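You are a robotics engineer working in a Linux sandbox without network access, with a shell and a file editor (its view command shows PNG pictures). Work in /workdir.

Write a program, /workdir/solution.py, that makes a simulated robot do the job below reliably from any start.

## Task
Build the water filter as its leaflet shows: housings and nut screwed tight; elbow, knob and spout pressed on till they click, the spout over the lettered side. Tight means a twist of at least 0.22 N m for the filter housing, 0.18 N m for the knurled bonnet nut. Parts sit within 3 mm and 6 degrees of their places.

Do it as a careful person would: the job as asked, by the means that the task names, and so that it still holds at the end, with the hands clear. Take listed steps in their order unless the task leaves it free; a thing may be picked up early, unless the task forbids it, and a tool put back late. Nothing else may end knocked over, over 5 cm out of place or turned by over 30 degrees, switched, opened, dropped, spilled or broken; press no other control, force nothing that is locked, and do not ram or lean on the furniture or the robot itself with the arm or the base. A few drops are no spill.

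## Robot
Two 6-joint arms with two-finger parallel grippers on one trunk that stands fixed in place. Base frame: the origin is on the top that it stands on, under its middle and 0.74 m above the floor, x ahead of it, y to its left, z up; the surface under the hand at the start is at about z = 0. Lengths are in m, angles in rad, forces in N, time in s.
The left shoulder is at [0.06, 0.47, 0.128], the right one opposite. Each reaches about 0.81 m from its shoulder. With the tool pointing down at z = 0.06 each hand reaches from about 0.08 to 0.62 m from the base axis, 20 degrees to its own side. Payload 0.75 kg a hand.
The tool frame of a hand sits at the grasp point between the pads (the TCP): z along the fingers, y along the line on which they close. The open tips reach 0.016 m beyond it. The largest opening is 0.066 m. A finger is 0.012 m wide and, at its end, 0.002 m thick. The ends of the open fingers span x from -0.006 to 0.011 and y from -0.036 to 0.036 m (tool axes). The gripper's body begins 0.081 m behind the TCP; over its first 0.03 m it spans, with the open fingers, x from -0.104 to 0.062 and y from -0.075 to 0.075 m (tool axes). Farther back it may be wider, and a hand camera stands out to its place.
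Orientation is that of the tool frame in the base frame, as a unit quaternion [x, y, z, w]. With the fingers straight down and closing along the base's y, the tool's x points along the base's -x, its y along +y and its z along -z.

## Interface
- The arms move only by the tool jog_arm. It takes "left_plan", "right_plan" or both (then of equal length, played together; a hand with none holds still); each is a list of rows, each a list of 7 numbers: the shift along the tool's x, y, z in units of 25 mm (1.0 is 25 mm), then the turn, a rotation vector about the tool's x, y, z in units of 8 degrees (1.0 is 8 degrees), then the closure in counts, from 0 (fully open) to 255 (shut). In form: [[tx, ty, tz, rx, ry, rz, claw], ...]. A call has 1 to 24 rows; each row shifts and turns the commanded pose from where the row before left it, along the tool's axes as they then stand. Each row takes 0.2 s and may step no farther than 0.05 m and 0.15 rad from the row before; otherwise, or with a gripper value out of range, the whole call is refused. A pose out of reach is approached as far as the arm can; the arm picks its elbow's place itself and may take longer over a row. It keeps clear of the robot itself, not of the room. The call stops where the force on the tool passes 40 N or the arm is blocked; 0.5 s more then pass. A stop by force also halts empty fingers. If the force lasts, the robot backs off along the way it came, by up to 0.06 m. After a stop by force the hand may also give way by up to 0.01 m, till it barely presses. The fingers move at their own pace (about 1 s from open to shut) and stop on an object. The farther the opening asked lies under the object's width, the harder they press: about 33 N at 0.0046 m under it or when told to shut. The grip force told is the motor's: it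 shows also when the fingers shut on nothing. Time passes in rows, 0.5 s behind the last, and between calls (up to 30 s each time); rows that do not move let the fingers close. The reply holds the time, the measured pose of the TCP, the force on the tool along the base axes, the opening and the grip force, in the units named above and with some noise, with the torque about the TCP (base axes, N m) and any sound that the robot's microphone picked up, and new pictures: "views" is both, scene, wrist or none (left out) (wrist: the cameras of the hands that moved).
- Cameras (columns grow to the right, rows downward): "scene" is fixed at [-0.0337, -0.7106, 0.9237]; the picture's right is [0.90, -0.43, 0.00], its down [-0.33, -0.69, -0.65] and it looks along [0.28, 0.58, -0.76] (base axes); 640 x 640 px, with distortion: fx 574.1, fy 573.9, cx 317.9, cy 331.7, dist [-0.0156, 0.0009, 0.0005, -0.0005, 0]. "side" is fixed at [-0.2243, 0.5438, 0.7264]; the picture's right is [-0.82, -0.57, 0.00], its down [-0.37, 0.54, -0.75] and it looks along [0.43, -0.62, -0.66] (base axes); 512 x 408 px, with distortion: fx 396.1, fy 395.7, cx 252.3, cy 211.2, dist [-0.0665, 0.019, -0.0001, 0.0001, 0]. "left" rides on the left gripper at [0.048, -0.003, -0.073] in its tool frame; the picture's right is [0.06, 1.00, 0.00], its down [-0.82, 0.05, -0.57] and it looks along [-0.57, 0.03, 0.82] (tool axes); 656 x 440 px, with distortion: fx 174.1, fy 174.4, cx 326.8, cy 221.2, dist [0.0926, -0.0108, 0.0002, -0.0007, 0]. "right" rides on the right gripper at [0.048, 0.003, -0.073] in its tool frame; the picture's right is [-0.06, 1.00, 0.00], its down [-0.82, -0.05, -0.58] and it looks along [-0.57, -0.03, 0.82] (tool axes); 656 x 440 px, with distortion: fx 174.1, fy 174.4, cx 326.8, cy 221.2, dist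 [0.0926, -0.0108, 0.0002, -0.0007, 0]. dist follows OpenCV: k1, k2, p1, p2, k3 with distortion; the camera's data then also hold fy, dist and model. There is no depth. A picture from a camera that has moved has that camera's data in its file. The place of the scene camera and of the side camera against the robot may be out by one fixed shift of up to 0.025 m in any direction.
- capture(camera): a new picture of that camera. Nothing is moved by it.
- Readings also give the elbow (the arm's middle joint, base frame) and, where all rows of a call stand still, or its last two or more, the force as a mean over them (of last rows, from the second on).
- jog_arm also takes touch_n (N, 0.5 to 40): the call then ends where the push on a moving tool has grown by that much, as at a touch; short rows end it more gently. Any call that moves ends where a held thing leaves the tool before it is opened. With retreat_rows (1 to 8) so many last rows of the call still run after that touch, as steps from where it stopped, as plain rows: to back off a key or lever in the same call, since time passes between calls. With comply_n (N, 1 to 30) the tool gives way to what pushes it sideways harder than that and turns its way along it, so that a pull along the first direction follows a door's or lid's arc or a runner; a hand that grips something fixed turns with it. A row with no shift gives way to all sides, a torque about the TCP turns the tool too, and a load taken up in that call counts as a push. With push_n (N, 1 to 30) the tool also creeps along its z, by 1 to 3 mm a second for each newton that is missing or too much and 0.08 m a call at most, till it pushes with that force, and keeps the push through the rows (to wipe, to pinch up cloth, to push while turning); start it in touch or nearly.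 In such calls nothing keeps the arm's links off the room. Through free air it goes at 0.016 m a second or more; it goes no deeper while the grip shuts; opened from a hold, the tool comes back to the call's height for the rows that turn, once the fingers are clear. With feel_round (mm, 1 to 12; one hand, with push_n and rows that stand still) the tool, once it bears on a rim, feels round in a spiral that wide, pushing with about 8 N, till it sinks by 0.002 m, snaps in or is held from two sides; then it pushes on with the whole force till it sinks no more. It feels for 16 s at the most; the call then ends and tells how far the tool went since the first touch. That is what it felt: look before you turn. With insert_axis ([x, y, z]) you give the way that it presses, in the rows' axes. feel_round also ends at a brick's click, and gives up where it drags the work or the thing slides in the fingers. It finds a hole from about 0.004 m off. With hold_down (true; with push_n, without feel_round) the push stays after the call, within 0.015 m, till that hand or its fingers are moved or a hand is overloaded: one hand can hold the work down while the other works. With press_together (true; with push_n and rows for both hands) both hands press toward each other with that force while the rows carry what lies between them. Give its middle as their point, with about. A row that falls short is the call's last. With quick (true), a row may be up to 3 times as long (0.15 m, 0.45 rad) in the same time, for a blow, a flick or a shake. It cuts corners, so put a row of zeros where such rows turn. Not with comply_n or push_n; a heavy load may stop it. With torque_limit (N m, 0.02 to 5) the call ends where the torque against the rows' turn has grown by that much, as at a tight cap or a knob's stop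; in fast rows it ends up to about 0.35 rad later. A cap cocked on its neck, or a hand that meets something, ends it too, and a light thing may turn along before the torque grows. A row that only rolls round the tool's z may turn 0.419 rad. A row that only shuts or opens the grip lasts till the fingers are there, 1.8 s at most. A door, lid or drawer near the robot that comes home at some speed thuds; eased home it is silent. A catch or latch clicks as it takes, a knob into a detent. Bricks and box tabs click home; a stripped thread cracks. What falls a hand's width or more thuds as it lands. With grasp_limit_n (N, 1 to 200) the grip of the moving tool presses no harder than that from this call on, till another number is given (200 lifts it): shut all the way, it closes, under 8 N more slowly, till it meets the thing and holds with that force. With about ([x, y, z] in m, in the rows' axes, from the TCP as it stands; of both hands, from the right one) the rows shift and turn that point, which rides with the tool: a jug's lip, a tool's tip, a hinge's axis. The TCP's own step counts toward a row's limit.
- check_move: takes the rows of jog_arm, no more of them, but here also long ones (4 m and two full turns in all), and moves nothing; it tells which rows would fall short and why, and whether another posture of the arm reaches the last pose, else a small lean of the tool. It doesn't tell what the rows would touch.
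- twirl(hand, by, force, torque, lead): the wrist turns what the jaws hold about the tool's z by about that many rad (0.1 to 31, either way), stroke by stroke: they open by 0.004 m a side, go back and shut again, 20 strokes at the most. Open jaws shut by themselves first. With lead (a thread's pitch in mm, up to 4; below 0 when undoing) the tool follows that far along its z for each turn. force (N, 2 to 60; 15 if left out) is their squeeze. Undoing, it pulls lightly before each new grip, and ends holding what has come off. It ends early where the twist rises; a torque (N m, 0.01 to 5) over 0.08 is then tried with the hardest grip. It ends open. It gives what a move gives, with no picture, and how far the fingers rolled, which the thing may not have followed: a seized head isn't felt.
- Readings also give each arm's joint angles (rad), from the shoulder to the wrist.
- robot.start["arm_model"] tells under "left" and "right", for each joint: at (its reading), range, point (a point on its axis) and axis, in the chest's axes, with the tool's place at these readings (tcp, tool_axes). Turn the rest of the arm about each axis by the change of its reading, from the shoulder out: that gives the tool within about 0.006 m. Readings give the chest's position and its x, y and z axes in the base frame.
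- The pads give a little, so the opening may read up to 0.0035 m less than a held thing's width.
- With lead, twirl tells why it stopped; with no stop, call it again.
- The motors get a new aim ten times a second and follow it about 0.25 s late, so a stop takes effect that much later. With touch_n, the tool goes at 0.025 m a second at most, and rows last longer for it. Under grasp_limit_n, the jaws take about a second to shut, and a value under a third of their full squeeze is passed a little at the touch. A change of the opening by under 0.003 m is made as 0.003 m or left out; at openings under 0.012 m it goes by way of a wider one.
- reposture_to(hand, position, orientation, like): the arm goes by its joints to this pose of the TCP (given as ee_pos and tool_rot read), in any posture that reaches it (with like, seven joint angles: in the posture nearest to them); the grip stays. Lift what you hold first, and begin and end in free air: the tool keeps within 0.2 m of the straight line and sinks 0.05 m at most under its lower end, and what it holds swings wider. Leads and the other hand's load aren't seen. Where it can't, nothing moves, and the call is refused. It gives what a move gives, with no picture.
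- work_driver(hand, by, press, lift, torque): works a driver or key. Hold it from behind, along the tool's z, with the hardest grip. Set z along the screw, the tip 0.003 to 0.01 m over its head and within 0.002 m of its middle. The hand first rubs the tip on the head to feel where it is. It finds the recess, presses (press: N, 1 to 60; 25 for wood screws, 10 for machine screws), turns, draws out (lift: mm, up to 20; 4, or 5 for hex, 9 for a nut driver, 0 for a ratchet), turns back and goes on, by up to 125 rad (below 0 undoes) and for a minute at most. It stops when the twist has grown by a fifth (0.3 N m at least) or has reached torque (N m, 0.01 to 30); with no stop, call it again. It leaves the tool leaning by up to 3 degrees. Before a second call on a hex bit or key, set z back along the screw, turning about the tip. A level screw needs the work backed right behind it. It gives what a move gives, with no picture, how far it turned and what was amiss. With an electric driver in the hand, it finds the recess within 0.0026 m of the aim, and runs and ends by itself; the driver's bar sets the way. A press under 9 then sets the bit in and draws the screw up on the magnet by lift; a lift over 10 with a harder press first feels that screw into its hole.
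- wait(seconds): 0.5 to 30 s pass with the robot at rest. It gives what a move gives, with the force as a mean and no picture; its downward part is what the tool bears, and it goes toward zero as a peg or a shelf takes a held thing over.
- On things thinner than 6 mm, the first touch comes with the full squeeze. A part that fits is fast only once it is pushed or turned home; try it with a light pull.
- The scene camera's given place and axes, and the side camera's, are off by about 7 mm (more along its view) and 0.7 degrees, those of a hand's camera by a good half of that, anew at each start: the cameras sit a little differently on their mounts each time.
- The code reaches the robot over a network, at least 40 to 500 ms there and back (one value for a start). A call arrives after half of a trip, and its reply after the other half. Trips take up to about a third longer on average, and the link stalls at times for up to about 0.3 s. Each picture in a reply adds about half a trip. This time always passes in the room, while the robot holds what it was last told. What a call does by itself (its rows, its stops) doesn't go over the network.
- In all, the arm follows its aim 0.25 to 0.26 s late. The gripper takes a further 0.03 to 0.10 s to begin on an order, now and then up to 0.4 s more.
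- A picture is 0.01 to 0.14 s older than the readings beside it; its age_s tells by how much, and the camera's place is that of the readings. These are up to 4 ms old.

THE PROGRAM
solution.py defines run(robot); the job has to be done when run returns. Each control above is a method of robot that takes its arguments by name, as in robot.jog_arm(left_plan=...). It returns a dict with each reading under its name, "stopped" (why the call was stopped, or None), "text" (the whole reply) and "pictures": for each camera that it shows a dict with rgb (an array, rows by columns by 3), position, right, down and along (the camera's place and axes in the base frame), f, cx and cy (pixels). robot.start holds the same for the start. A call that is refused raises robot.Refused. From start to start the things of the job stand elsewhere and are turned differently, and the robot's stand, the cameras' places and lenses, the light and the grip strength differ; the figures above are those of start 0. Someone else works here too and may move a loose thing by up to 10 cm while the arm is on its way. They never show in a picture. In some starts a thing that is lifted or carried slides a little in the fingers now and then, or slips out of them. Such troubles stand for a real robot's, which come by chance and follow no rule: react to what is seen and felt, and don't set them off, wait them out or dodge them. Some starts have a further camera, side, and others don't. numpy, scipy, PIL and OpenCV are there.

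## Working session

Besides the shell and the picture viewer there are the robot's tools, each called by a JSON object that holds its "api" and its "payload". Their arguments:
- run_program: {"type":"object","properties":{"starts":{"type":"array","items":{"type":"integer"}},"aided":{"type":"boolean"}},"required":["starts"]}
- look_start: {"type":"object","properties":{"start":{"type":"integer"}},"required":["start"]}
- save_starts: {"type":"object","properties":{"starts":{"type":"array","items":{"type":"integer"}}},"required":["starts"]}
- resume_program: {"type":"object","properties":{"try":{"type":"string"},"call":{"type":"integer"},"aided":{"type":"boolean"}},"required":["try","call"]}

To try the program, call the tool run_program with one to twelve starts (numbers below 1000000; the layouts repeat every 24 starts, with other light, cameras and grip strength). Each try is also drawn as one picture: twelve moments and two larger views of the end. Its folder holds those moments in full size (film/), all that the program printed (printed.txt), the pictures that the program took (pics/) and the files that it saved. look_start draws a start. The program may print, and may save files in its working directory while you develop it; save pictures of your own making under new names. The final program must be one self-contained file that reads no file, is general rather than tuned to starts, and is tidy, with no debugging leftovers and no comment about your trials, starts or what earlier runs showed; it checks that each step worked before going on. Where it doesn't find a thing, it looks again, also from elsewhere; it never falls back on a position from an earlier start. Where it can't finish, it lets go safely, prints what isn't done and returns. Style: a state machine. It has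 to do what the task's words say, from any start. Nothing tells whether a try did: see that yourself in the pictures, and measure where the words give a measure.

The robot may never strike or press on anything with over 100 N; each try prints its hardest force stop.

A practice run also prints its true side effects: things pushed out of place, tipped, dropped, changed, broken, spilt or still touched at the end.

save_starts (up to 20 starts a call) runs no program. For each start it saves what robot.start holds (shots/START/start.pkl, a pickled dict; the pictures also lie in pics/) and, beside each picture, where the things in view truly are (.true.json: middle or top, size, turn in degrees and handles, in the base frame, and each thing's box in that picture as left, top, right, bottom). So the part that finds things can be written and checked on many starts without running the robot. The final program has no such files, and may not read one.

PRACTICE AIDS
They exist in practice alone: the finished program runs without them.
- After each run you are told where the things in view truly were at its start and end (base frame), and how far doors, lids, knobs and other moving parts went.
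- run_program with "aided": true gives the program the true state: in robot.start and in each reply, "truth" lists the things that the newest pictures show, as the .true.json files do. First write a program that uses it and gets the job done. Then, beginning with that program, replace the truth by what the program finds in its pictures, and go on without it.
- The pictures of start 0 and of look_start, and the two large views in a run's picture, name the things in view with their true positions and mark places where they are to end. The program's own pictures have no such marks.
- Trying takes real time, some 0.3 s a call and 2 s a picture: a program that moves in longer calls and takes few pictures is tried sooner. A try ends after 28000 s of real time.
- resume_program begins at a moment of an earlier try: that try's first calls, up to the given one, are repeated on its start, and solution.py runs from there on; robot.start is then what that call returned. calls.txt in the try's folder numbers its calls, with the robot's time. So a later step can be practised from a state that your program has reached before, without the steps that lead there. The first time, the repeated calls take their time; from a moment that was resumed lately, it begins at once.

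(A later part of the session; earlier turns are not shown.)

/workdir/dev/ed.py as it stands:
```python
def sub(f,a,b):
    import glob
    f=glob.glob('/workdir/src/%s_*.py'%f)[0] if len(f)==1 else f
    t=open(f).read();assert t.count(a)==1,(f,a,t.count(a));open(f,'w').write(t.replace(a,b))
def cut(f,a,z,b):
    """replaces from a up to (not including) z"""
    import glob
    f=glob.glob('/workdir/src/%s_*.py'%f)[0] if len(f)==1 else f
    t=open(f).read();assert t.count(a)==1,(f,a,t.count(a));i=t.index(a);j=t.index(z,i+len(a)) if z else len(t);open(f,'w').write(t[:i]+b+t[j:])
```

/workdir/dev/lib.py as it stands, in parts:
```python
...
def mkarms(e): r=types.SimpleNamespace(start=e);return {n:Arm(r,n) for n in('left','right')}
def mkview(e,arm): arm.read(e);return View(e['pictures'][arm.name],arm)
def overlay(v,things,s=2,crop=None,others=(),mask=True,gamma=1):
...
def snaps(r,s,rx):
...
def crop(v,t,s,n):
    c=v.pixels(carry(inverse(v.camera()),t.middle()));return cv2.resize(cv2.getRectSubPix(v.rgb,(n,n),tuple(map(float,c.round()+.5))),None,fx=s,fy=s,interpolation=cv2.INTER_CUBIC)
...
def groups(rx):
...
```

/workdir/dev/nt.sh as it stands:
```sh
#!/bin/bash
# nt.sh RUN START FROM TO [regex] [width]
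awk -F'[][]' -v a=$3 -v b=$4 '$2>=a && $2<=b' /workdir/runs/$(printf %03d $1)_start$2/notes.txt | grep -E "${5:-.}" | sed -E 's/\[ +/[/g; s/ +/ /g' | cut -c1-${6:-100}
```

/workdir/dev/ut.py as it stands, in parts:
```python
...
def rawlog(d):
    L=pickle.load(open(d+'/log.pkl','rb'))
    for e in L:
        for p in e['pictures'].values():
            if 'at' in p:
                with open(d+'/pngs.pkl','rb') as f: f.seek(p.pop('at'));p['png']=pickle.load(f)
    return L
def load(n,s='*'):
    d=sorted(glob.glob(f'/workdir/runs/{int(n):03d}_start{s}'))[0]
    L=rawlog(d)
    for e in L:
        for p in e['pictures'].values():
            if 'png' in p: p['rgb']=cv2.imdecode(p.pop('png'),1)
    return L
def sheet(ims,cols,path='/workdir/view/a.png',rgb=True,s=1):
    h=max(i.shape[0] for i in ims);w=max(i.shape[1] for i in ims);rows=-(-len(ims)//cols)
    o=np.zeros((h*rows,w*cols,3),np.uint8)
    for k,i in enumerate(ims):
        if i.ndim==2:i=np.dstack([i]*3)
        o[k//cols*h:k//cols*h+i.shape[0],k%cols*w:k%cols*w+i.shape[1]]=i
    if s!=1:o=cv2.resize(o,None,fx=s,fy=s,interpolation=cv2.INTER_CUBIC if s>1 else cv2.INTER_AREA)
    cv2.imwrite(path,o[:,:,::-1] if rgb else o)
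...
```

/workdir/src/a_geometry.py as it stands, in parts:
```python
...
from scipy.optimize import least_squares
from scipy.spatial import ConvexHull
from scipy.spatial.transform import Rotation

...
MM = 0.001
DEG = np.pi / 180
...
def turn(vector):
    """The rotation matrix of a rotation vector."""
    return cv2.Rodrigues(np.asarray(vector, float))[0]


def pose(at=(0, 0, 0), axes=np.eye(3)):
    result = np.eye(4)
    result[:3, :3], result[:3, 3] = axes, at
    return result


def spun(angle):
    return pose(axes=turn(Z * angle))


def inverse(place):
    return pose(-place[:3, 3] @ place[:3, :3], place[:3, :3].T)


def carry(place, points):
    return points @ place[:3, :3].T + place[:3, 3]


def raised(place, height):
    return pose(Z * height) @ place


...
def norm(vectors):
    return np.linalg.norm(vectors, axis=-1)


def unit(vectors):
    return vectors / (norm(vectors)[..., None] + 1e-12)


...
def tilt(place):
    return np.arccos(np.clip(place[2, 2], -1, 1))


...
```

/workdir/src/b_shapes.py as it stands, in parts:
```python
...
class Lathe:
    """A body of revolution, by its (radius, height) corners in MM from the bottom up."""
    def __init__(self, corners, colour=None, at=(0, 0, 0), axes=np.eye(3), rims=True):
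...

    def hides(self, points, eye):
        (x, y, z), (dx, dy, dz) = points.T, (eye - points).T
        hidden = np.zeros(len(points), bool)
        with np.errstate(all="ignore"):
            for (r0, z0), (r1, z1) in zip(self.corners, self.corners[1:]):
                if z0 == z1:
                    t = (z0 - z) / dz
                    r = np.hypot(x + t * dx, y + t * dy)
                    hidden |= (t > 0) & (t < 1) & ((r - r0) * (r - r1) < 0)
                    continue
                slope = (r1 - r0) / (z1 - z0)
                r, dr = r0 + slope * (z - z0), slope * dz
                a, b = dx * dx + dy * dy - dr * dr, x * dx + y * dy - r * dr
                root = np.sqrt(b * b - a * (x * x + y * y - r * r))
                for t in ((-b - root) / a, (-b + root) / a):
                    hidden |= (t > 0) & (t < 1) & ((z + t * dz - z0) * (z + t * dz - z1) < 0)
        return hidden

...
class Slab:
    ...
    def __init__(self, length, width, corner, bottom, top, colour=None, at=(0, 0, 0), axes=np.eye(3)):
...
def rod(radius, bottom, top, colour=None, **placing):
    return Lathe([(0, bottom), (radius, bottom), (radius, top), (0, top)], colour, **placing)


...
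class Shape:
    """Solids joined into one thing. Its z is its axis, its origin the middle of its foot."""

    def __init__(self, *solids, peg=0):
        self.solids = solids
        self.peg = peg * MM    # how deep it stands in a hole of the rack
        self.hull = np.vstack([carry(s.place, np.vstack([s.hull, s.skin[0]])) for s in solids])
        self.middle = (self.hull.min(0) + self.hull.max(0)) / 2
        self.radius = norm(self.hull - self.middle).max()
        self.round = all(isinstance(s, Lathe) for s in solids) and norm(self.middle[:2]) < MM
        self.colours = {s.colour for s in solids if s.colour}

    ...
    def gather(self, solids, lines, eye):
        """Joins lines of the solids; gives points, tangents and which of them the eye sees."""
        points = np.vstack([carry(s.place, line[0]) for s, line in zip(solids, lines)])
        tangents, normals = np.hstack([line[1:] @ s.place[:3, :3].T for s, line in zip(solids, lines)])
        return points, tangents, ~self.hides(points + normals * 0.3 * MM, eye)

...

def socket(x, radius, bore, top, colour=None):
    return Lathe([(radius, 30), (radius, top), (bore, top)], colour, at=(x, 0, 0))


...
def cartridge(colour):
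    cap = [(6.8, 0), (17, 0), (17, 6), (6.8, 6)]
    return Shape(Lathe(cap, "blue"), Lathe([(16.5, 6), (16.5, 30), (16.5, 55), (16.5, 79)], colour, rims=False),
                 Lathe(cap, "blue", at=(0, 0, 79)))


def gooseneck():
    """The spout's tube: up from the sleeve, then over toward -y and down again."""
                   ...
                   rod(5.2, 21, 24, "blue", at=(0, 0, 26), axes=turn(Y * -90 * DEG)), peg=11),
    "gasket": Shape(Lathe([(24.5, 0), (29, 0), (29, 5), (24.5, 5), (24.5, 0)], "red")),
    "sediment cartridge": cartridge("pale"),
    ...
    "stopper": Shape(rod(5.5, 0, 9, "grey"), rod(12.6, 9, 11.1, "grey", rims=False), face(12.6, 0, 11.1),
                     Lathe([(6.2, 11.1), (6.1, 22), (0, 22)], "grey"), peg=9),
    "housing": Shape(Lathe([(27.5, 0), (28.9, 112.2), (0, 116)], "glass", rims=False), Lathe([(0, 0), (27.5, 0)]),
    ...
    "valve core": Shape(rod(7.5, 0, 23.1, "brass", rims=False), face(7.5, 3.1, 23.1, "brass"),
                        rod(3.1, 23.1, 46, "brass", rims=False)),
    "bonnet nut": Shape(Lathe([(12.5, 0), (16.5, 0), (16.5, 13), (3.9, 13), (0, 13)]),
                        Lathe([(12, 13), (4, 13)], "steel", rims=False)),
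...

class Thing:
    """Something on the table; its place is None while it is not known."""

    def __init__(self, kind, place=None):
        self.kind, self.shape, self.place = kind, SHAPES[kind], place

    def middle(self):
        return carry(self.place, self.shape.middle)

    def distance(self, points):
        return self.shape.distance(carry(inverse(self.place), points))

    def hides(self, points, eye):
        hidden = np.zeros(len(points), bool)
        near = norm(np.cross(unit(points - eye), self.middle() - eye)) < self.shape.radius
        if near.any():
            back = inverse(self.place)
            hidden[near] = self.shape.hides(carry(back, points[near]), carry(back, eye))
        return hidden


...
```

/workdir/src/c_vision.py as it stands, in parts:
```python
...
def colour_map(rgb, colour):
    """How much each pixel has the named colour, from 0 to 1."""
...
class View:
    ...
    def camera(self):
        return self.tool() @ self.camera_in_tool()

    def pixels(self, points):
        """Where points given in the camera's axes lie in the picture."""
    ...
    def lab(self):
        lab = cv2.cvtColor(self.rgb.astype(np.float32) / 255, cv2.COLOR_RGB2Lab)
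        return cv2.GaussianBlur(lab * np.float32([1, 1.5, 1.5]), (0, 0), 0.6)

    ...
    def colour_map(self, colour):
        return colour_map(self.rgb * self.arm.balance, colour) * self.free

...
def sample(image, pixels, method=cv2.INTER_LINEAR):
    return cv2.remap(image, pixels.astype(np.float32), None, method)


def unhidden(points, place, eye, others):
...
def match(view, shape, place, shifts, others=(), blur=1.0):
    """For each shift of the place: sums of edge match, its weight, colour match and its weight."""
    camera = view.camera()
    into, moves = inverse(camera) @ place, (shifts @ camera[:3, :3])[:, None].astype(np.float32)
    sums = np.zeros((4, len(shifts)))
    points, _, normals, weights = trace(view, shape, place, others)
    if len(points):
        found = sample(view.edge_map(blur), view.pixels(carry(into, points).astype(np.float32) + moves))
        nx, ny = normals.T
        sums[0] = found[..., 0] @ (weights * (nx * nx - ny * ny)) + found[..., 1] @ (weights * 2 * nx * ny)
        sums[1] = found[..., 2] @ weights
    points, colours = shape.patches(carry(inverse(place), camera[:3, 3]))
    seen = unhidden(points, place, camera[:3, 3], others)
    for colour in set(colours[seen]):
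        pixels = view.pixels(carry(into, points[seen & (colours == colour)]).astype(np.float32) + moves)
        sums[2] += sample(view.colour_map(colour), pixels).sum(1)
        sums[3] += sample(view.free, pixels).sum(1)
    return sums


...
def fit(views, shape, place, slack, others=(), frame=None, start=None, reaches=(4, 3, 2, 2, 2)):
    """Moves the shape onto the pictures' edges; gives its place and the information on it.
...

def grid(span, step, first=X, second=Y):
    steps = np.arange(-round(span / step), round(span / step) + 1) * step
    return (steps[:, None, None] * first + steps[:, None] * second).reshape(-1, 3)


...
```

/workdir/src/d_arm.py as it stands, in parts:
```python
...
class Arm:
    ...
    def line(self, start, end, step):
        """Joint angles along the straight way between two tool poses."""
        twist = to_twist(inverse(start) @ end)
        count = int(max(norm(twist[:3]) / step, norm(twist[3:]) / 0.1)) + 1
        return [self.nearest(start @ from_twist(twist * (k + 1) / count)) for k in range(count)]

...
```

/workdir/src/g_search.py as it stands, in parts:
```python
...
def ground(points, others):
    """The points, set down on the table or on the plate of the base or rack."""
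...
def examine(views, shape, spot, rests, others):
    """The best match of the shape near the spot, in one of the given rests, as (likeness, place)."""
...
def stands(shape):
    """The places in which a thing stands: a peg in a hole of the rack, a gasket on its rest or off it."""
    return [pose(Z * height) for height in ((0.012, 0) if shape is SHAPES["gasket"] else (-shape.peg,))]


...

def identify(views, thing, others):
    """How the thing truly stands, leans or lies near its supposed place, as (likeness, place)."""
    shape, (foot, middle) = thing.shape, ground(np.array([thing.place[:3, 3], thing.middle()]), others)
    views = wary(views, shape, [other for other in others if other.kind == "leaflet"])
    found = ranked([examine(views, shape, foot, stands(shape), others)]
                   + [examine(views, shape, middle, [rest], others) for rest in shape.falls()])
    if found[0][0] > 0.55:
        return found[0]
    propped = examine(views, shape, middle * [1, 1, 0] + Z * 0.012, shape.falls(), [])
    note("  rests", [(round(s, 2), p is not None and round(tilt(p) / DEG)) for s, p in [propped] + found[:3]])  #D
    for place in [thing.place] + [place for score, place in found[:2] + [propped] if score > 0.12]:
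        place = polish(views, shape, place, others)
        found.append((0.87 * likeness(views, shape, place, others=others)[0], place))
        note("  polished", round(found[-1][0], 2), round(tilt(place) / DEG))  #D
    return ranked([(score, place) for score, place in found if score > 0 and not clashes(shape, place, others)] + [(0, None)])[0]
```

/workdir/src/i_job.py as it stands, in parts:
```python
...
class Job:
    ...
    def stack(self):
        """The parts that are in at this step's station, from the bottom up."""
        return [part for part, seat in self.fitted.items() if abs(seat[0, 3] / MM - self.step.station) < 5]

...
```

View /workdir/runs/050_start125/film.png

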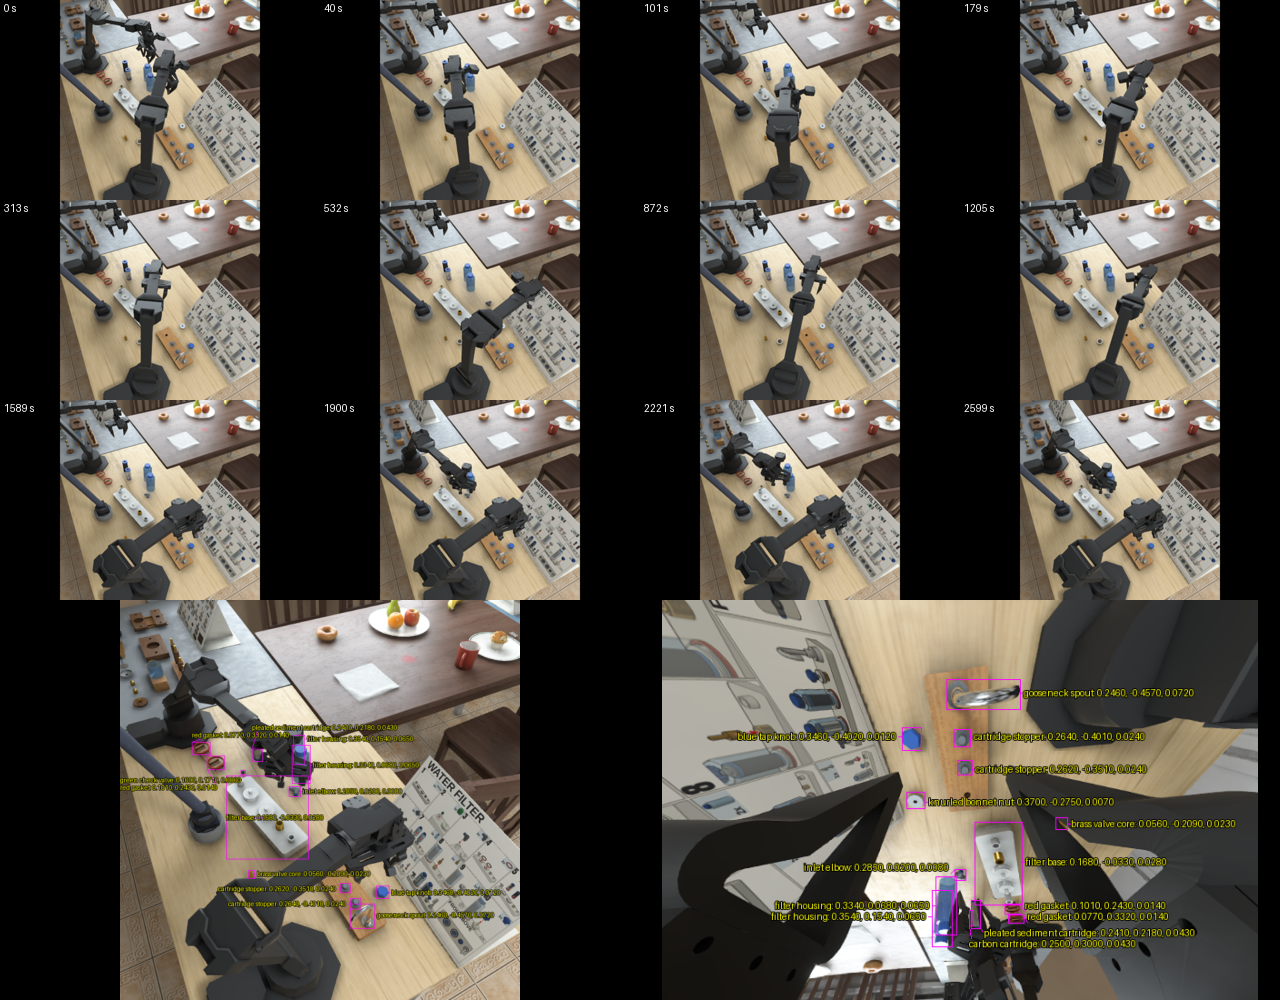

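```bash
cd /workdir/dev && export OMP_NUM_THREADS=1 OPENBLAS_NUM_THREADS=1 && ./nt.sh 50 123 194 400 'lead|TROUBLE|travel|rests' 90 | head -40; cat > _y.py <<'E'
from lib import *
L=rawlog('/workdir/runs/050_start123');ims=[]
for i in range(194,400):
    e=L[i]
    for c,p in e['pictures'].items():
        for t in e.get('truth') or []:
            if t['name']=='spout collar':
                p['rgb']=cv2.imdecode(p['png'],1);a=mkarms(L[0])[c];C=pickle.load(open('/workdir/runs/050_start123/snaps.pkl','rb'))['check'];c0=C[max(C)]['arms'][c=='right'];a.errors=c0['errors'][1]
                v=mkview(e,a);th=Thing('collar',pose(np.array(t['centre'])+[.004,0,-.008]));d=norm(v.camera()[:3,3]-th.middle())
                if d<.36: ims.append(lab(crop(v,th,4,60),'%d %.2f'%(i,d)))
sheet(ims[:18],6)
E
python _y.py
```

```text
[194] TROUBLE dropped for practice
[201] travel 2 margin 35 ends [58. 58.]
[204] travel 19 margin 11 ends [51. 37.]
[207] travel 18 margin 6 ends [36. 42.]
[210] travel 18 margin 6 ends [42. 37.]
[211] lead 0.15 [164. -240. 8.] 0
[211] lead 0.14 [256. -288. 38.] 100
[211] lead 0.08 [-95. -414. 16.] 100
[211] lead 0.07 [-54. -416. 8.] 0
[213] travel 39 margin 9 ends [58. 32.]
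[217] travel 18 margin -1 ends [31. 34.]
[220] travel 18 margin 13 ends [35. 45.]
[221] rests [(np.float64(0.15), 100), (np.float64(0.25), 100), (np.float64(0.11), 0), (np.
[223] travel 39 margin 7 ends [45. 58.]
[227] travel 18 margin 35 ends [58. 58.]
[230] travel 18 margin 35 ends [58. 58.]
[231] rests [(np.float64(0.25), 100), (0, False), (0, False), (0, False)]
[239] travel 75 margin 9 ends [58. 50.]
[250] travel 76 margin 4 ends [45. 58.]
[256] travel 18 margin 22 ends [58. 46.]
[257] TROUBLE the arm does not get there
[265] travel 84 margin 5 ends [44. 37.]
[271] travel 71 margin 5 ends [36. 42.]
[277] travel 18 margin 8 ends [45. 37.]
[278] lead 0.23 [-107. -432. 16.] 100
[278] lead 0.22 [-119. -500. 16.] 100
[278] lead 0.2 [-48. -424. 16.] 100
[278] lead 0.17 [78. -375. 16.] 100
[278] lead 0.17 [-55. -518. 16.] 100
[278] lead 0.14 [-88. -409. 16.] 100
[284] travel 91 margin 12 ends [58. 55.]
[296] travel 77 margin 9 ends [57. 58.]
[306] travel 18 margin 32 ends [58. 55.]
[307] rests [(np.float64(0.24), 100), (np.float64(0.27), 100), (np.float64(0.15), 0), (np.
[313] travel 90 margin -1 ends [55. 58.]
[324] travel 18 margin 35 ends [58. 58.]
[332] travel 77 margin 14 ends [58. 58.]
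[336] rests [(np.float64(0.2), 100), (np.float64(0.23), 100), (np.float64(0.12), 0), (np.f
[342] travel 47 margin 10 ends [58. 36.]
[352] travel 27 margin 5 ends [35. 45.]
```

View /workdir/view/a.png

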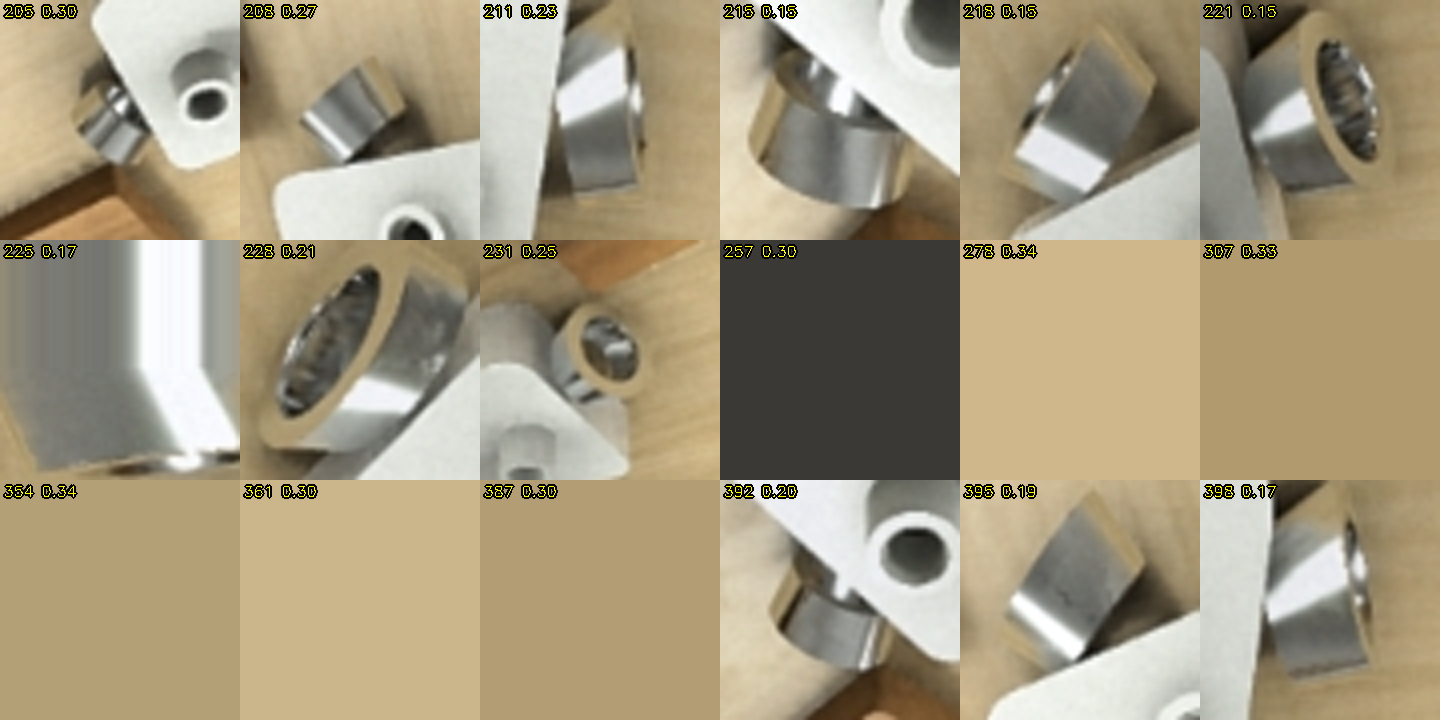

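```bash
cd /workdir/dev && cat ed.py && ./nt.sh 50 123 250 258 'SAID|CHECK' 330 | tail -3; ./nt.sh 50 123 560 570 'SAID|CHECK' 330 | tail -3
cat > _e.py <<'E'
from ed import *
cut('b','''    def __init__(self, *solids, peg=0):''','''    def hides(self, points, eye):
        hidden = np.zeros(len(points), bool)
        for solid''','''    def __init__(self, *solids, peg=0, tilts=(90, 180)):
        self.solids = solids
        self.peg = peg * MM    # how deep it stands in a hole of the rack
        self.tilts = tilts     # at which it comes to rest if it falls over, in degrees
        self.hull = np.vstack([carry(s.place, np.vstack([s.hull, s.skin[0]])) for s in solids])
        self.middle = (self.hull.min(0) + self.hull.max(0)) / 2
        self.radius = norm(self.hull - self.middle).max()
        self.round = all(isinstance(s, Lathe) for s in solids) and norm(self.middle[:2]) < MM
        self.colours = {s.colour for s in solids if s.colour}

    def falls(self):
        """The places, other than upright, in which it can rest on a flat top, its middle over the origin."""
        hinges = [Y] if self.round else [unit(self.middle * [side, side, 0]) for side in (-1, 1)]
        places = [pose(axes=turn(hinge * angle * DEG)) @ pose(-self.middle)
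                  for angle in self.tilts for hinge in hinges[angle // 180 - len(hinges) + 1 > 0:]]
        return [raised(place, -carry(place, self.hull)[:, 2].min()) for place in places]

''')
sub('b','''for angle in self.tilts for hinge in hinges[angle // 180 - len(hinges) + 1 > 0:]]''','''for angle in self.tilts for hinge in hinges[:1 if angle == 180 else 2]]''')
cut('b','''        """Joins lines of the solids''','''def socket(''','''        """Joins lines of the solids; gives points, tangents, normals and which of them the eye sees."""
        points = np.vstack([carry(s.place, line[0]) for s, line in zip(solids, lines)])
        tangents, normals = np.hstack([line[1:] @ s.place[:3, :3].T for s, line in zip(solids, lines)])
        return points, tangents, normals, ~self.hides(points + normals * 0.3 * MM, eye)

    def outline(self, eye):
        lines = [s.outline(carry(inverse(s.place), eye)) for s in self.solids]
        points, tangents, _, seen = self.gather(self.solids, lines, eye)
        return points[seen], tangents[seen]

    def patches(self, eye, up):
        """Points of known colour that the eye sees, with their colours' names."""
        points, _, normals, seen = self.gather(self.solids, [s.skin for s in self.solids], eye)
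        colours = np.concatenate([[s.colour or ""] * s.skin.shape[1] for s in self.solids])
        seen &= (colours != "") & ((colours != "steel") | (normals @ up > 0.75))    # elsewhere steel mirrors the table
        return points[seen], colours[seen]


''')
sub('b','''    def hides(self, points, eye):
        (x, y, z)''','''    def facets(self):
        """Its surface as quadrilaterals, in the axes of its shape."""
        out = np.array([turn(Z * angle * DEG)[:, 0] for angle in range(0, 361, 15)])
        net = carry(self.place, self.corners[:, :1, None] * out + self.corners[:, 1:, None] * Z)
        return np.stack([net[:-1, :-1], net[:-1, 1:], net[1:, 1:], net[1:, :-1]], 2).reshape(-1, 4, 3)

    def hides(self, points, eye):
        (x, y, z)''')
sub('b','''Lathe(cap, "blue", at=(0, 0, 79)))''','''Lathe(cap, "blue", at=(0, 0, 79)), tilts=[90])''')
sub('b','''(24.5, 0)], "red")),''','''(24.5, 0)], "red"), tilts=[30]),''')
sub('b','''"grey"), peg=9),''','''"grey"), peg=9, tilts=(52, 123, 180)),''')
sub('b','''rod(3.1, 23.1, 46, "brass", rims=False)),''','''rod(3.1, 23.1, 46, "brass", rims=False), tilts=[90]),''')
cut('b','''    "bonnet nut": Shape(''','''}


class Thing''','''    "bonnet nut": Shape(Lathe([(0, 9), (3.9, 9), (12.5, 9), (12.5, 0), (16.5, 0), (16.5, 13), (3.9, 13), (0, 13)], "steel")),
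    "knob": Shape(Lathe([(3.4, 0), (9, 0), (9, 11.8), (14, 11.8), (14, 20), (12, 23), (0, 23)], "blue"),
                  tilts=(62, 90, 180)),
    "collar": Shape(Lathe([(11.3, 0), (18, 0), (15, 16), (11.3, 16), (11.3, 0)], "steel"), tilts=(100, 180)),
    "spout": Shape(rod(5.5, 0, 14), rod(15.5, 14, 19), rod(8.5, 19, 39), *gooseneck(), peg=14, tilts=[96]),
''')
sub('c','shape.patches(carry(inverse(place), camera[:3, 3]))','shape.patches(carry(inverse(place), camera[:3, 3]), place[2, :3])')
sub('a','from scipy.spatial import ConvexHull\n','')
sub('c','''def grid(span''','''def portrait(view, shape, place, corner, size):
    """Draws the shape into a square of the picture: how it covers each pixel, times powers of its normal there."""
    facets = carry(inverse(view.camera()) @ place, np.vstack([solid.facets() for solid in shape.solids]))
    normals = unit(np.cross(facets[:, 2] - facets[:, 0], facets[:, 3] - facets[:, 1]))
    outlines = ((view.pixels(facets) - corner) * 4 + 1.5).round().astype(np.int32)
    canvas = np.zeros((4 * size, 4 * size, 4), np.float32)
    for index in np.argsort(-norm(facets.mean(1))):
        if facets[index, 0] @ normals[index] < 0:
            cv2.fillConvexPoly(canvas, outlines[index], (1, *normals[index]))
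    layers = [canvas[..., a] * canvas[..., b] for a in range(4) for b in range(a + 1)]
    return [cv2.GaussianBlur(cv2.resize(layer, (size, size), interpolation=cv2.INTER_AREA), (0, 0), 0.9)
            for layer in layers]


def misfit(view, shape, place, point):
    """How ill the outline and shading of a shape of one colour explain the blot that the view shows at a point."""
    point = carry(inverse(view.camera()), point)
    half = int(1.3 * shape.radius / norm(point) * view.focus[0]) + 5
    corner, square = view.pixels(point).round() - half, np.mgrid[:2 * half, :2 * half].T
    blot, lab = sample(view.colour_map(*shape.colours), corner + square), sample(view.lab(), corner + square)
    layers = portrait(view, shape, place, corner, 2 * half)
    drawn, seen = (np.tensordot(image, square) / (image.sum() + 1e-9) for image in (layers[0], blot))
    layers = [sample(layer, square + drawn - seen) for layer in layers]
    terms = np.dstack([*layers, *np.gradient(layers[0]), cv2.Laplacian(layers[0], -1), square / half, 1 + 0 * blot])

    def remainder(terms, values):
        weights = np.linalg.solve(terms.T @ terms + 1e-3 * np.eye(terms.shape[1]), terms.T @ values)
        return np.log(np.sum((values - terms @ weights) ** 2) + 1)

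    return remainder(terms[blot > 0.1], lab[blot > 0.1]) + remainder(terms[blot >= 0], lab[blot >= 0, 1:])


def grid(span''')
sub('g','''    if found[0][0] > 0.55:
        return found[0]
''','''    if shape.colours in ({"green"}, {"blue"}) and found[0][0] > 0.2:
        return found[0][0], shaded(views, shape, carry(found[0][1], shape.middle), others)
    if found[0][0] > 0.55:
        return found[0]
''')
sub('g','''def identify(''','''def shaded(views, shape, middle, others):
    """The place of a small, plain shape, whose edges lie too close together to tell which way up it is."""
    foot = ground(middle[None], others)[0]
    clear = [view for view in views if unhidden(grid(shape.radius / 2, shape.radius / 2), pose(middle),
                                                view.camera()[:3, 3], others).all()]
    places = [pose(foot) @ spun(angle * DEG) @ rest for rest in stands(shape) + shape.falls()
              for angle in range(0, 360, 360 if abs(rest[2, 2]) > 0.99 else 10)]
    place = min(places, key=lambda place: sum(misfit(view, shape, place, middle) for view in clear or views))
    return fit(views, shape, place, (5, 5, 1, 0.1, 0.1, 0.1), others)[0]


def identify(''')
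E
python _e.py; cat > ev.py <<'E'
from lib import *
import re
def note(*a): pass
seen=set()
for g in groups(sys.argv[1]):
    if not g.views: continue
    T=g.truth;near=T is not None and norm((T['centre']-g.part.middle())[:2])<.04
    key=(g.name[:18],near,tuple(np.round(g.part.middle()/.008)),T and T['tilt'])
    if key in seen: continue
    seen.add(key);t0=time.time()
    s,p=identify(g.views,g.part,g.others)
    print(g.name[9:],'%.2f'%s,p is not None and (round(tilt(p)/DEG),round(np.arctan2(p[1,2],p[0,2])/DEG)),'| true',T['tilt'] if near else 'NONE',np.round((carry(p,g.part.shape.middle)-T['centre'])/MM) if near and p is not None else '','BAD' if near and (p is None or abs(tilt(p)/DEG-T['tilt'])>12) else '','%.0fs'%(time.time()-t0),flush=True)
E
export OMP_NUM_THREADS=1 OPENBLAS_NUM_THREADS=1; (python ev.py '050.*(valve|knob|nut|cartr)' > /tmp/e1 2>&1 & python ev.py '050.*(collar|stopper|elbow|spout)' > /tmp/e2 2>&1; wait); cat /tmp/e1 /tmp/e2
```

```text
def sub(f,a,b):
    import glob
    f=glob.glob('/workdir/src/%s_*.py'%f)[0] if len(f)==1 else f
    t=open(f).read();assert t.count(a)==1,(f,a,t.count(a));open(f,'w').write(t.replace(a,b))
def cut(f,a,z,b):
    """replaces from a up to (not including) z"""
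    import glob
    f=glob.glob('/workdir/src/%s_*.py'%f)[0] if len(f)==1 else f
    t=open(f).read();assert t.count(a)==1,(f,a,t.count(a));i=t.index(a);j=t.index(z,i+len(a)) if z else len(t);open(f,'w').write(t[:i]+b+t[j:])
[257] SAID right hand out of reach, approached as far as the arm can: row 15 (row 15: the arm would meet the robot's body; short by 0.002 m and 0.105 rad)
[564] CHECK right hand would fall short: row 16, 17, 18, 19 (row 16: the arm would meet the robot's body; short by 0.004 m and 0.0 rad; no clear posture
[565] CHECK right hand would fall short: row 23, 24 (row 23: the arm would meet the robot's body; short by 0.01 m and 0.105 rad; another posture of the 
[569] SAID right hand out of reach, approached as far as the arm can: row 21 (row 21: the arm would meet the robot's body; short by 0.011 m and 0.105 rad)
Still running in the background as job /tmp/bash_jobs.1000/d39af4e30021 (pid 5756).
```

```bash
cat /tmp/e1 /tmp/e2
```

```text
116 check valve #100 0.54 (0, -62) | true 0 [0. 3. 0.]  1s
117 check valve #102 0.56 (90, 180) | true 92 [ 8. -1.  0.]  1s
117 check valve #145 0.57 (0, 3) | true 0 [10.  1.  1.]  1s
117 check valve #193 0.52 (90, -90) | true 90 [10. -0. -0.]  1s
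117 check valve #244 0.52 (90, -90) | true 90 [10.  0.  0.]  1s
118 check valve #106 0.60 (90, 150) | true 90 [ 1.  1. -0.]  1s
118 check valve #156 0.60 (90, 150) | true 90 [ 1. -0. -1.]  1s
119 check valve #106 0.57 (0, -139) | true 0 [-2. -1.  1.]  1s
119 check valve #163 0.48 (90, 90) | true 90 [-2.  0.  1.]  1s
119 check valve #215 0.45 (90, 90) | true 90 [-3.  0.  0.]  1s
119 check valve #325 0.54 (0, -146) | true 0 [-2.  0.  1.]  1s
119 check valve #436 0.49 (90, 0) | true 90 [-3. -1. -0.]  1s
119 check valve #487 0.51 (90, 0) | true 90 [-3. -1. -0.]  1s
  rests [(np.float64(0.07), 90), (np.float64(0.53), 0), (np.float64(0.09), 90)]
  polished 0.47 2
  polished 0.48 2
120 valve core #98 0.53 (0, -75) | true 0 [ 2.  2. -1.]  10s
  rests [(np.float64(0.17), 90), (np.float64(0.46), 90), (np.float64(0.11), 0)]
  polished 0.4 88
  polished 0.4 88
  polished 0.39 88
120 valve core #138 0.46 (90, 112) | true 90 [3. 1. 0.]  15s
  rests [(np.float64(0.24), 90), (np.float64(0.46), 90), (np.float64(0.09), 0)]
  polished 0.4 89
  polished 0.39 89
  polished 0.4 89
120 valve core #181 0.46 (90, 134) | true 90 [3. 1. 1.]  16s
  rests [(np.float64(0.07), 90), (np.float64(0.03), 0), (0, False)]
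  polished 0.07 119
120 valve core #191 0.07 (119, -99) | true NONE   5s
  rests [(np.float64(0.24), 90), (np.float64(0.43), 90), (np.float64(0.09), 0)]
  polished 0.19 23
  polished 0.37 89
  polished 0.37 89
120 valve core #201 0.43 (90, 133) | true 90 [4. 1. 1.]  19s
  rests [(np.float64(0.21), 90), (np.float64(0.41), 90), (np.float64(0.09), 0)]
  polished 0.2 19
  polished 0.36 89
  polished 0.37 89
120 valve core #211 0.41 (90, 134) | true 90 [4. 1. 1.]  19s
  rests [(np.float64(0.09), 90), (np.float64(0.52), 0), (np.float64(0.09), 90)]
  polished 0.46 0
  polished 0.46 0
120 valve core #260 0.52 (0, 124) | true 0 [ 2.  1. -0.]  11s
  rests [(np.float64(0.11), 90), (np.float64(0.41), 90), (np.float64(0.04), 0)]
  polished 0.34 89
  polished 0.35 90
120 valve core #300 0.41 (90, 41) | true 90 [2. 1. 1.]  13s
  rests [(np.float64(0.07), 90), (np.float64(0.02), 0), (0, False)]
  polished 0.05 108
120 valve core #320 0.05 (108, -98) | true NONE   6s
  rests [(np.float64(0.07), 90), (np.float64(0.15), 90), (np.float64(0.01), 0)]
  polished 0.01 43
  polished 0.14 96
120 valve core #330 0.15 (90, -138) | true NONE   13s
  rests [(np.float64(0.09), 90), (np.float64(0.52), 0), (np.float64(0.09), 90)]
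  polished 0.45 0
  polished 0.45 0
120 valve core #383 0.52 (0, -109) | true 0 [3. 1. 0.]  12s
  rests [(np.float64(0.05), 90), (np.float64(0.3), 0), (np.float64(0.08), 90)]
  polished 0.27 8
  polished 0.28 9
120 valve core #437 0.30 (0, 176) | true 0 [ 3.  1. -0.]  10s
120 bonnet nut #477 0.60 (0, -152) | true 0 [ 2.  0. -0.]  1s
120 bonnet nut #519 0.56 (0, 170) | true NONE   1s
  rests [(np.float64(0.3), 180), (np.float64(0.55), 0), (np.float64(0.52), 180), (np.float64(0.21), 90)]
  polished 0.48 1
  polished 0.48 1
  polished 0.45 179
  polished 0.45 179
120 bonnet nut #558 0.55 (0, 173) | true 180 [2. 1. 0.] BAD 20s
  rests [(np.float64(0.29), 90), (np.float64(0.23), 90), (0, False), (0, False)]
  polished 0.22 85
  polished 0.21 86
  polished 0.34 82
120 bonnet nut #817 0.23 (90, 1) | true NONE   14s
  rests [(np.float64(0.23), 180), (0, False), (0, False), (0, False)]
  polished 0.15 85
  polished 0.29 141
120 bonnet nut #828 0.15 (85, -20) | true NONE   9s
  rests [(np.float64(0.16), 90), (np.float64(0.16), 90), (0, False), (0, False)]
  polished 0.21 93
  polished 0.23 74
  polished 0.05 42
120 bonnet nut #839 0.23 (74, 134) | true 180 [ 13. -11. -13.] BAD 14s
  rests [(np.float64(0.16), 180), (np.float64(0.2), 90), (0, False), (0, False)]
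  polished 0.32 14
  polished 0.2 116
  polished 0.31 160
120 bonnet nut #849 0.32 (14, -47) | true 180 [ 2.  2. -1.] BAD 15s
  rests [(np.float64(0.1), 90), (np.float64(0.44), 90), (np.float64(0.04), 0)]
  polished 0.38 90
  polished 0.38 90
122 valve core #98 0.44 (90, 110) | true 90 [ 3. -1.  0.]  9s
  rests [(np.float64(0.06), 90), (np.float64(0.08), 90), (np.float64(0.02), 0)]
  polished 0.1 107
122 valve core #108 0.02 (0, -83) | true NONE   4s
  rests [(np.float64(0.09), 90), (np.float64(0.18), 90), (np.float64(0.01), 0)]
  polished 0.02 17
  polished 0.32 90
122 valve core #118 0.32 (90, 110) | true NONE   9s
  rests [(np.float64(0.1), 90), (np.float64(0.39), 0), (np.float64(0.09), 90)]
  polished 0.35 1
  polished 0.35 1
122 valve core #161 0.39 (0, -102) | true 0 [ 2. -1. -0.]  9s
  rests [(np.float64(0.09), 90), (np.float64(0.04), 0), (0, False)]
  polished 0.06 103
122 valve core #171 0.04 (0, 62) | true NONE   4s
  rests [(np.float64(0.08), 90), (np.float64(0.28), 0), (np.float64(0.06), 90)]
  polished 0.23 8
  polished 0.22 8
122 valve core #237 0.28 (0, 113) | true 0 [ 6. -2. -0.]  9s
  rests [(np.float64(0.23), 180), (np.float64(0.49), 0), (np.float64(0.31), 180), (np.float64(0.17), 90)]
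  polished 0.45 6
  polished 0.45 6
  polished 0.29 176
  polished 0.3 174
122 bonnet nut #277 0.49 (0, 117) | true 0 [ 2. -0. -0.]  19s
  rests [(np.float64(0.25), 180), (np.float64(0.43), 0), (np.float64(0.28), 180), (np.float64(0.15), 90)]
  polished 0.4 9
  polished 0.4 10
  polished 0.27 172
  polished 0.27 171
122 bonnet nut #317 0.43 (0, 108) | true 0 [ 2. -0. -0.]  22s
  rests [(np.float64(0.16), 90), (0, False), (0, False), (0, False)]
  polished 0.38 3
  polished 0.25 92
122 bonnet nut #424 0.38 (3, -73) | true 0 [ 2. -1.  0.]  11s
122 knob #466 0.44 (90, -130) | true 90 [ 3. -1. -0.]  2s
  rests [(np.float64(0.04), 62), (np.float64(0.05), 90), (np.float64(0.04), 62), (0, False)]
  polished 0.02 15
122 knob #476 0.05 (90, -16) | true NONE   6s
122 knob #516 0.39 (90, -130) | true 90 [ 2. -0.  0.]  2s
122 knob #526 0.42 (90, -130) | true 90 [ 2. -0.  0.]  2s
122 knob #568 0.42 (90, -140) | true 90 [ 2. -0. -2.]  2s
122 knob #578 0.39 (90, -150) | true 90 [ 2. -1. -1.]  2s
122 knob #659 0.55 (180, 22) | true 180 [2. 0. 0.]  3s
122 knob #704 0.47 (90, -90) | true 90 [ 2.  0. -0.]  2s
122 knob #746 0.61 (0, 174) | true 0 [ 3. -0.  0.]  3s
  rests [(np.float64(0.1), 62), (np.float64(0.02), 90), (0, False), (0, False)]
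  polished 0.52 1
122 knob #784 0.52 (1, 116) | true 0 [ 3. -1.  0.]  8s
124 sediment cartridge #101 0.57 (0, -151) | true 0 [ 0.  1. -0.]  2s
124 sediment cartridge #144 0.57 (90, -92) | true 90 [1. 2. 0.]  2s
  rests [(np.float64(0.06), 90), (np.float64(0.53), 0), (np.float64(0.06), 90)]
  polished 0.48 1
  polished 0.48 1
124 sediment cartridge #188 0.53 (0, -138) | true 0 [ 1.  2. -0.]  14s
124 sediment cartridge #234 0.56 (90, -91) | true 90 [0. 2. 0.]  2s
  rests [(np.float64(0.06), 90), (np.float64(0.55), 0), (np.float64(0.06), 90)]
  polished 0.48 1
  polished 0.48 1
124 sediment cartridge #278 0.55 (0, 180) | true 0 [-0.  2. -0.]  14s
124 sediment cartridge #318 0.56 (0, -148) | true 0 [ 0.  2. -0.]  2s
  rests [(np.float64(0.15), 90), (np.float64(0.29), 0), (np.float64(0.1), 90)]
  polished 0.53 0
  polished 0.54 0
  polished 0.22 78
124 sediment cartridge #353 0.54 (0, -154) | true 0 [ 0.  1. -0.]  23s
121 collar #97 0.56 (0, 84) | true 0 [-6.  2. -0.]  1s
  rests [(np.float64(0.28), 100), (np.float64(0.27), 100), (0, False), (0, False)]
  polished 0.45 4
  polished 0.29 88
  polished 0.09 111
121 collar #178 0.45 (4, -114) | true 0 [-4.  2. -0.]  15s
  rests [(np.float64(0.16), 96), (np.float64(0.33), 0), (np.float64(0.15), 96), (np.float64(0.14), 96)]
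  polished 0.39 22
  polished 0.39 25
  polished 0.15 121
  polished 0.16 89
121 spout #246 0.39 (25, 106) | true 26 [12. 16. -6.]  31s
  rests [(np.float64(0.16), 96), (np.float64(0.31), 0), (np.float64(0.16), 96), (np.float64(0.15), 96)]
  polished 0.5 26
  polished 0.5 26
  polished 0.2 89
  polished 0.11 85
121 spout #256 0.50 (26, 107) | true 26 [-7. -1. -1.]  36s
  rests [(np.float64(0.34), 96), (np.float64(0.37), 96), (np.float64(0.29), 96), (np.float64(0.19), 0)]
  polished 0.39 96
  polished 0.39 97
  polished 0.39 96
  polished 0.37 98
121 spout #293 0.39 (96, 109) | true 96 [-7. -0.  0.]  36s
  rests [(np.float64(0.33), 96), (np.float64(0.19), 0), (0, False), (0, False)]
  polished 0.35 98
  polished 0.18 9
  polished 0.36 98
121 spout #303 0.36 (98, 108) | true 96 [-7. -1.  2.]  28s
  rests [(np.float64(0.42), 96), (np.float64(0.15), 96), (0, False), (0, False)]
  polished 0.15 152
  polished 0.17 97
  polished 0.4 98
121 spout #313 0.40 (98, 117) | true NONE   25s
  rests [(np.float64(0.3), 96), (np.float64(0.2), 0), (0, False), (0, False)]
  polished 0.38 96
  polished 0.16 2
  polished 0.36 98
121 spout #323 0.38 (96, 109) | true 96 [-7. -0.  0.]  22s
  rests [(np.float64(0.25), 96), (np.float64(0.37), 96), (np.float64(0.18), 96), (0, False)]
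  polished 0.28 105
  polished 0.4 98
  polished 0.2 97
  polished 0.4 97
121 spout #375 0.40 (97, 135) | true NONE   26s
  rests [(np.float64(0.22), 96), (np.float64(0.37), 96), (np.float64(0.26), 96), (np.float64(0.17), 0)]
  polished 0.25 131
  polished 0.38 98
  polished 0.38 98
  polished 0.38 98
121 spout #385 0.38 (98, 136) | true NONE   27s
  rests [(np.float64(0.23), 96), (np.float64(0.33), 96), (np.float64(0.18), 96), (np.float64(0.12), 0)]
  polished 0.28 97
  polished 0.35 98
  polished 0.35 98
  polished 0.35 98
121 spout #395 0.35 (98, 135) | true 97 [-5.  0. -2.]  28s
  rests [(np.float64(0.29), 96), (np.float64(0.26), 96), (np.float64(0.25), 96), (0, False)]
  polished 0.12 79
  polished 0.39 97
  polished 0.36 97
  polished 0.39 100
121 spout #405 0.39 (97, 136) | true NONE   29s
  rests [(np.float64(0.22), 96), (np.float64(0.34), 96), (np.float64(0.22), 96), (0, False)]
  polished 0.36 98
  polished 0.29 103
  polished 0.36 99
  polished 0.37 99
121 spout #415 0.37 (99, 136) | true 97 [-5. -0. -2.]  31s
  rests [(np.float64(0.25), 96), (np.float64(0.4), 96), (np.float64(0.22), 96), (0, False)]
  polished 0.15 94
  polished 0.35 96
  polished 0.2 85
  polished 0.51 64
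121 spout #458 0.40 (96, 125) | true NONE   32s
  rests [(np.float64(0.26), 96), (np.float64(0.31), 96), (np.float64(0.23), 0), (np.float64(0.23), 96)]
  polished 0.15 15
  polished 0.34 96
  polished 0.18 2
  polished 0.5 72
121 spout #470 0.34 (96, 125) | true NONE   31s
  rests [(np.float64(0.16), 96), (0, False), (0, False), (0, False)]
  polished 0.16 92
  polished 0.21 69
121 spout #480 0.00 False | true NONE   19s
  rests [(np.float64(0.25), 96), (np.float64(0.38), 96), (np.float64(0.2), 96), (0, False)]
  polished 0.32 94
  polished 0.33 96
  polished 0.19 98
  polished 0.2 97
121 spout #490 0.38 (96, 125) | true 96 [-4.  0. -0.]  30s
  rests [(np.float64(0.24), 96), (np.float64(0.42), 96), (np.float64(0.2), 96), (0, False)]
  polished 0.37 95
  polished 0.37 95
  polished 0.18 97
  polished 0.44 73
121 spout #500 0.42 (96, 125) | true 96 [-3.  0. -1.]  29s
  rests [(np.float64(0.16), 96), (np.float64(0.37), 0), (np.float64(0.16), 96), (np.float64(0.15), 96)]
  polished 0.47 2
  polished 0.47 2
  polished 0.2 92
  polished 0.23 79
121 spout #539 0.47 (2, -176) | true 2 [-4.  2. -1.]  29s
  rests [(np.float64(0.15), 96), (np.float64(0.41), 0), (np.float64(0.14), 96), (np.float64(0.13), 96)]
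  polished 0.44 0
  polished 0.44 0
  polished 0.19 105
  polished 0.39 55
121 spout #591 0.44 (0, -108) | true 0 [-5.  1. -1.]  29s
123 collar #98 0.55 (0, 134) | true 0 [ 4. -1.  0.]  1s
123 collar #139 0.60 (0, 138) | true 0 [ 5. -2.  0.]  1s
123 collar #179 0.63 (180, -59) | true 180 [ 5. -1. -0.]  1s
  rests [(np.float64(0.2), 100), (np.float64(0.36), 100), (0, False), (0, False)]
  polished 0.14 16
  polished 0.32 98
  polished 0.3 96
123 collar #221 0.36 (100, 117) | true 99 [ 5. -1.  0.]  13s
  rests [(np.float64(0.42), 100), (np.float64(0.06), 180), (0, False), (0, False)]
  polished 0.07 86
  polished 0.16 79
123 collar #231 0.07 (86, -172) | true NONE   9s
  rests [(np.float64(0.33), 100), (np.float64(0.36), 100), (np.float64(0.15), 0), (np.float64(0.11), 180)]
  polished 0.24 96
  polished 0.27 96
  polished 0.14 2
  polished 0.23 96
123 collar #307 0.36 (100, 2) | true NONE   15s
  rests [(np.float64(0.27), 100), (np.float64(0.28), 100), (np.float64(0.11), 0), (np.float64(0.09), 180)]
  polished 0.3 94
  polished 0.24 96
  polished 0.25 97
123 collar #336 0.30 (94, 19) | true NONE   11s
```

```bash
cd /workdir/dev && export OMP_NUM_THREADS=1 OPENBLAS_NUM_THREADS=1; sed -i 's/^def note.*/import lib;lib.note=lambda *a:0/' ev.py; cat > _y.py <<'E'
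from lib import *
ims=[]
for g in groups('050.*120.*nut #(477|558)'):
    sh=g.part.shape;foot=g.part.middle()*[1,1,0]
    for r in (stands(sh),sh.falls()[1:]):
        s,p=examine(g.views,sh,foot,r,g.others);print(s,p[:3,3],sum(match(v,sh,p,np.zeros((1,3))) for v in g.views).T)
        ims+=[overlay(v,[Thing('bonnet nut',p)],5,240,mask=False) for v in g.views]
sheet(ims,6)
E
python _y.py; grep -v "^  " /tmp/e2 | tail -n +25
```

```text
0.5953606141271602 [ 0.251 -0.217  0.   ] [[110.238 165.008  43.987  48.   ]]
0.3876712125741567 [ 0.251 -0.217  0.013] [[114.271 282.035  77.378  79.   ]]
0.5469923286211468 [ 0.278 -0.156  0.001] [[100.101 165.154  44.7    48.   ]]
0.5151479469595505 [ 0.278 -0.156  0.014] [[163.035 282.279  70.773  79.   ]]
123 collar #231 0.07 (86, -172) | true NONE   9s
123 collar #307 0.36 (100, 2) | true NONE   15s
123 collar #336 0.30 (94, 19) | true NONE   11s
123 collar #361 0.33 (100, -90) | true NONE   11s
```

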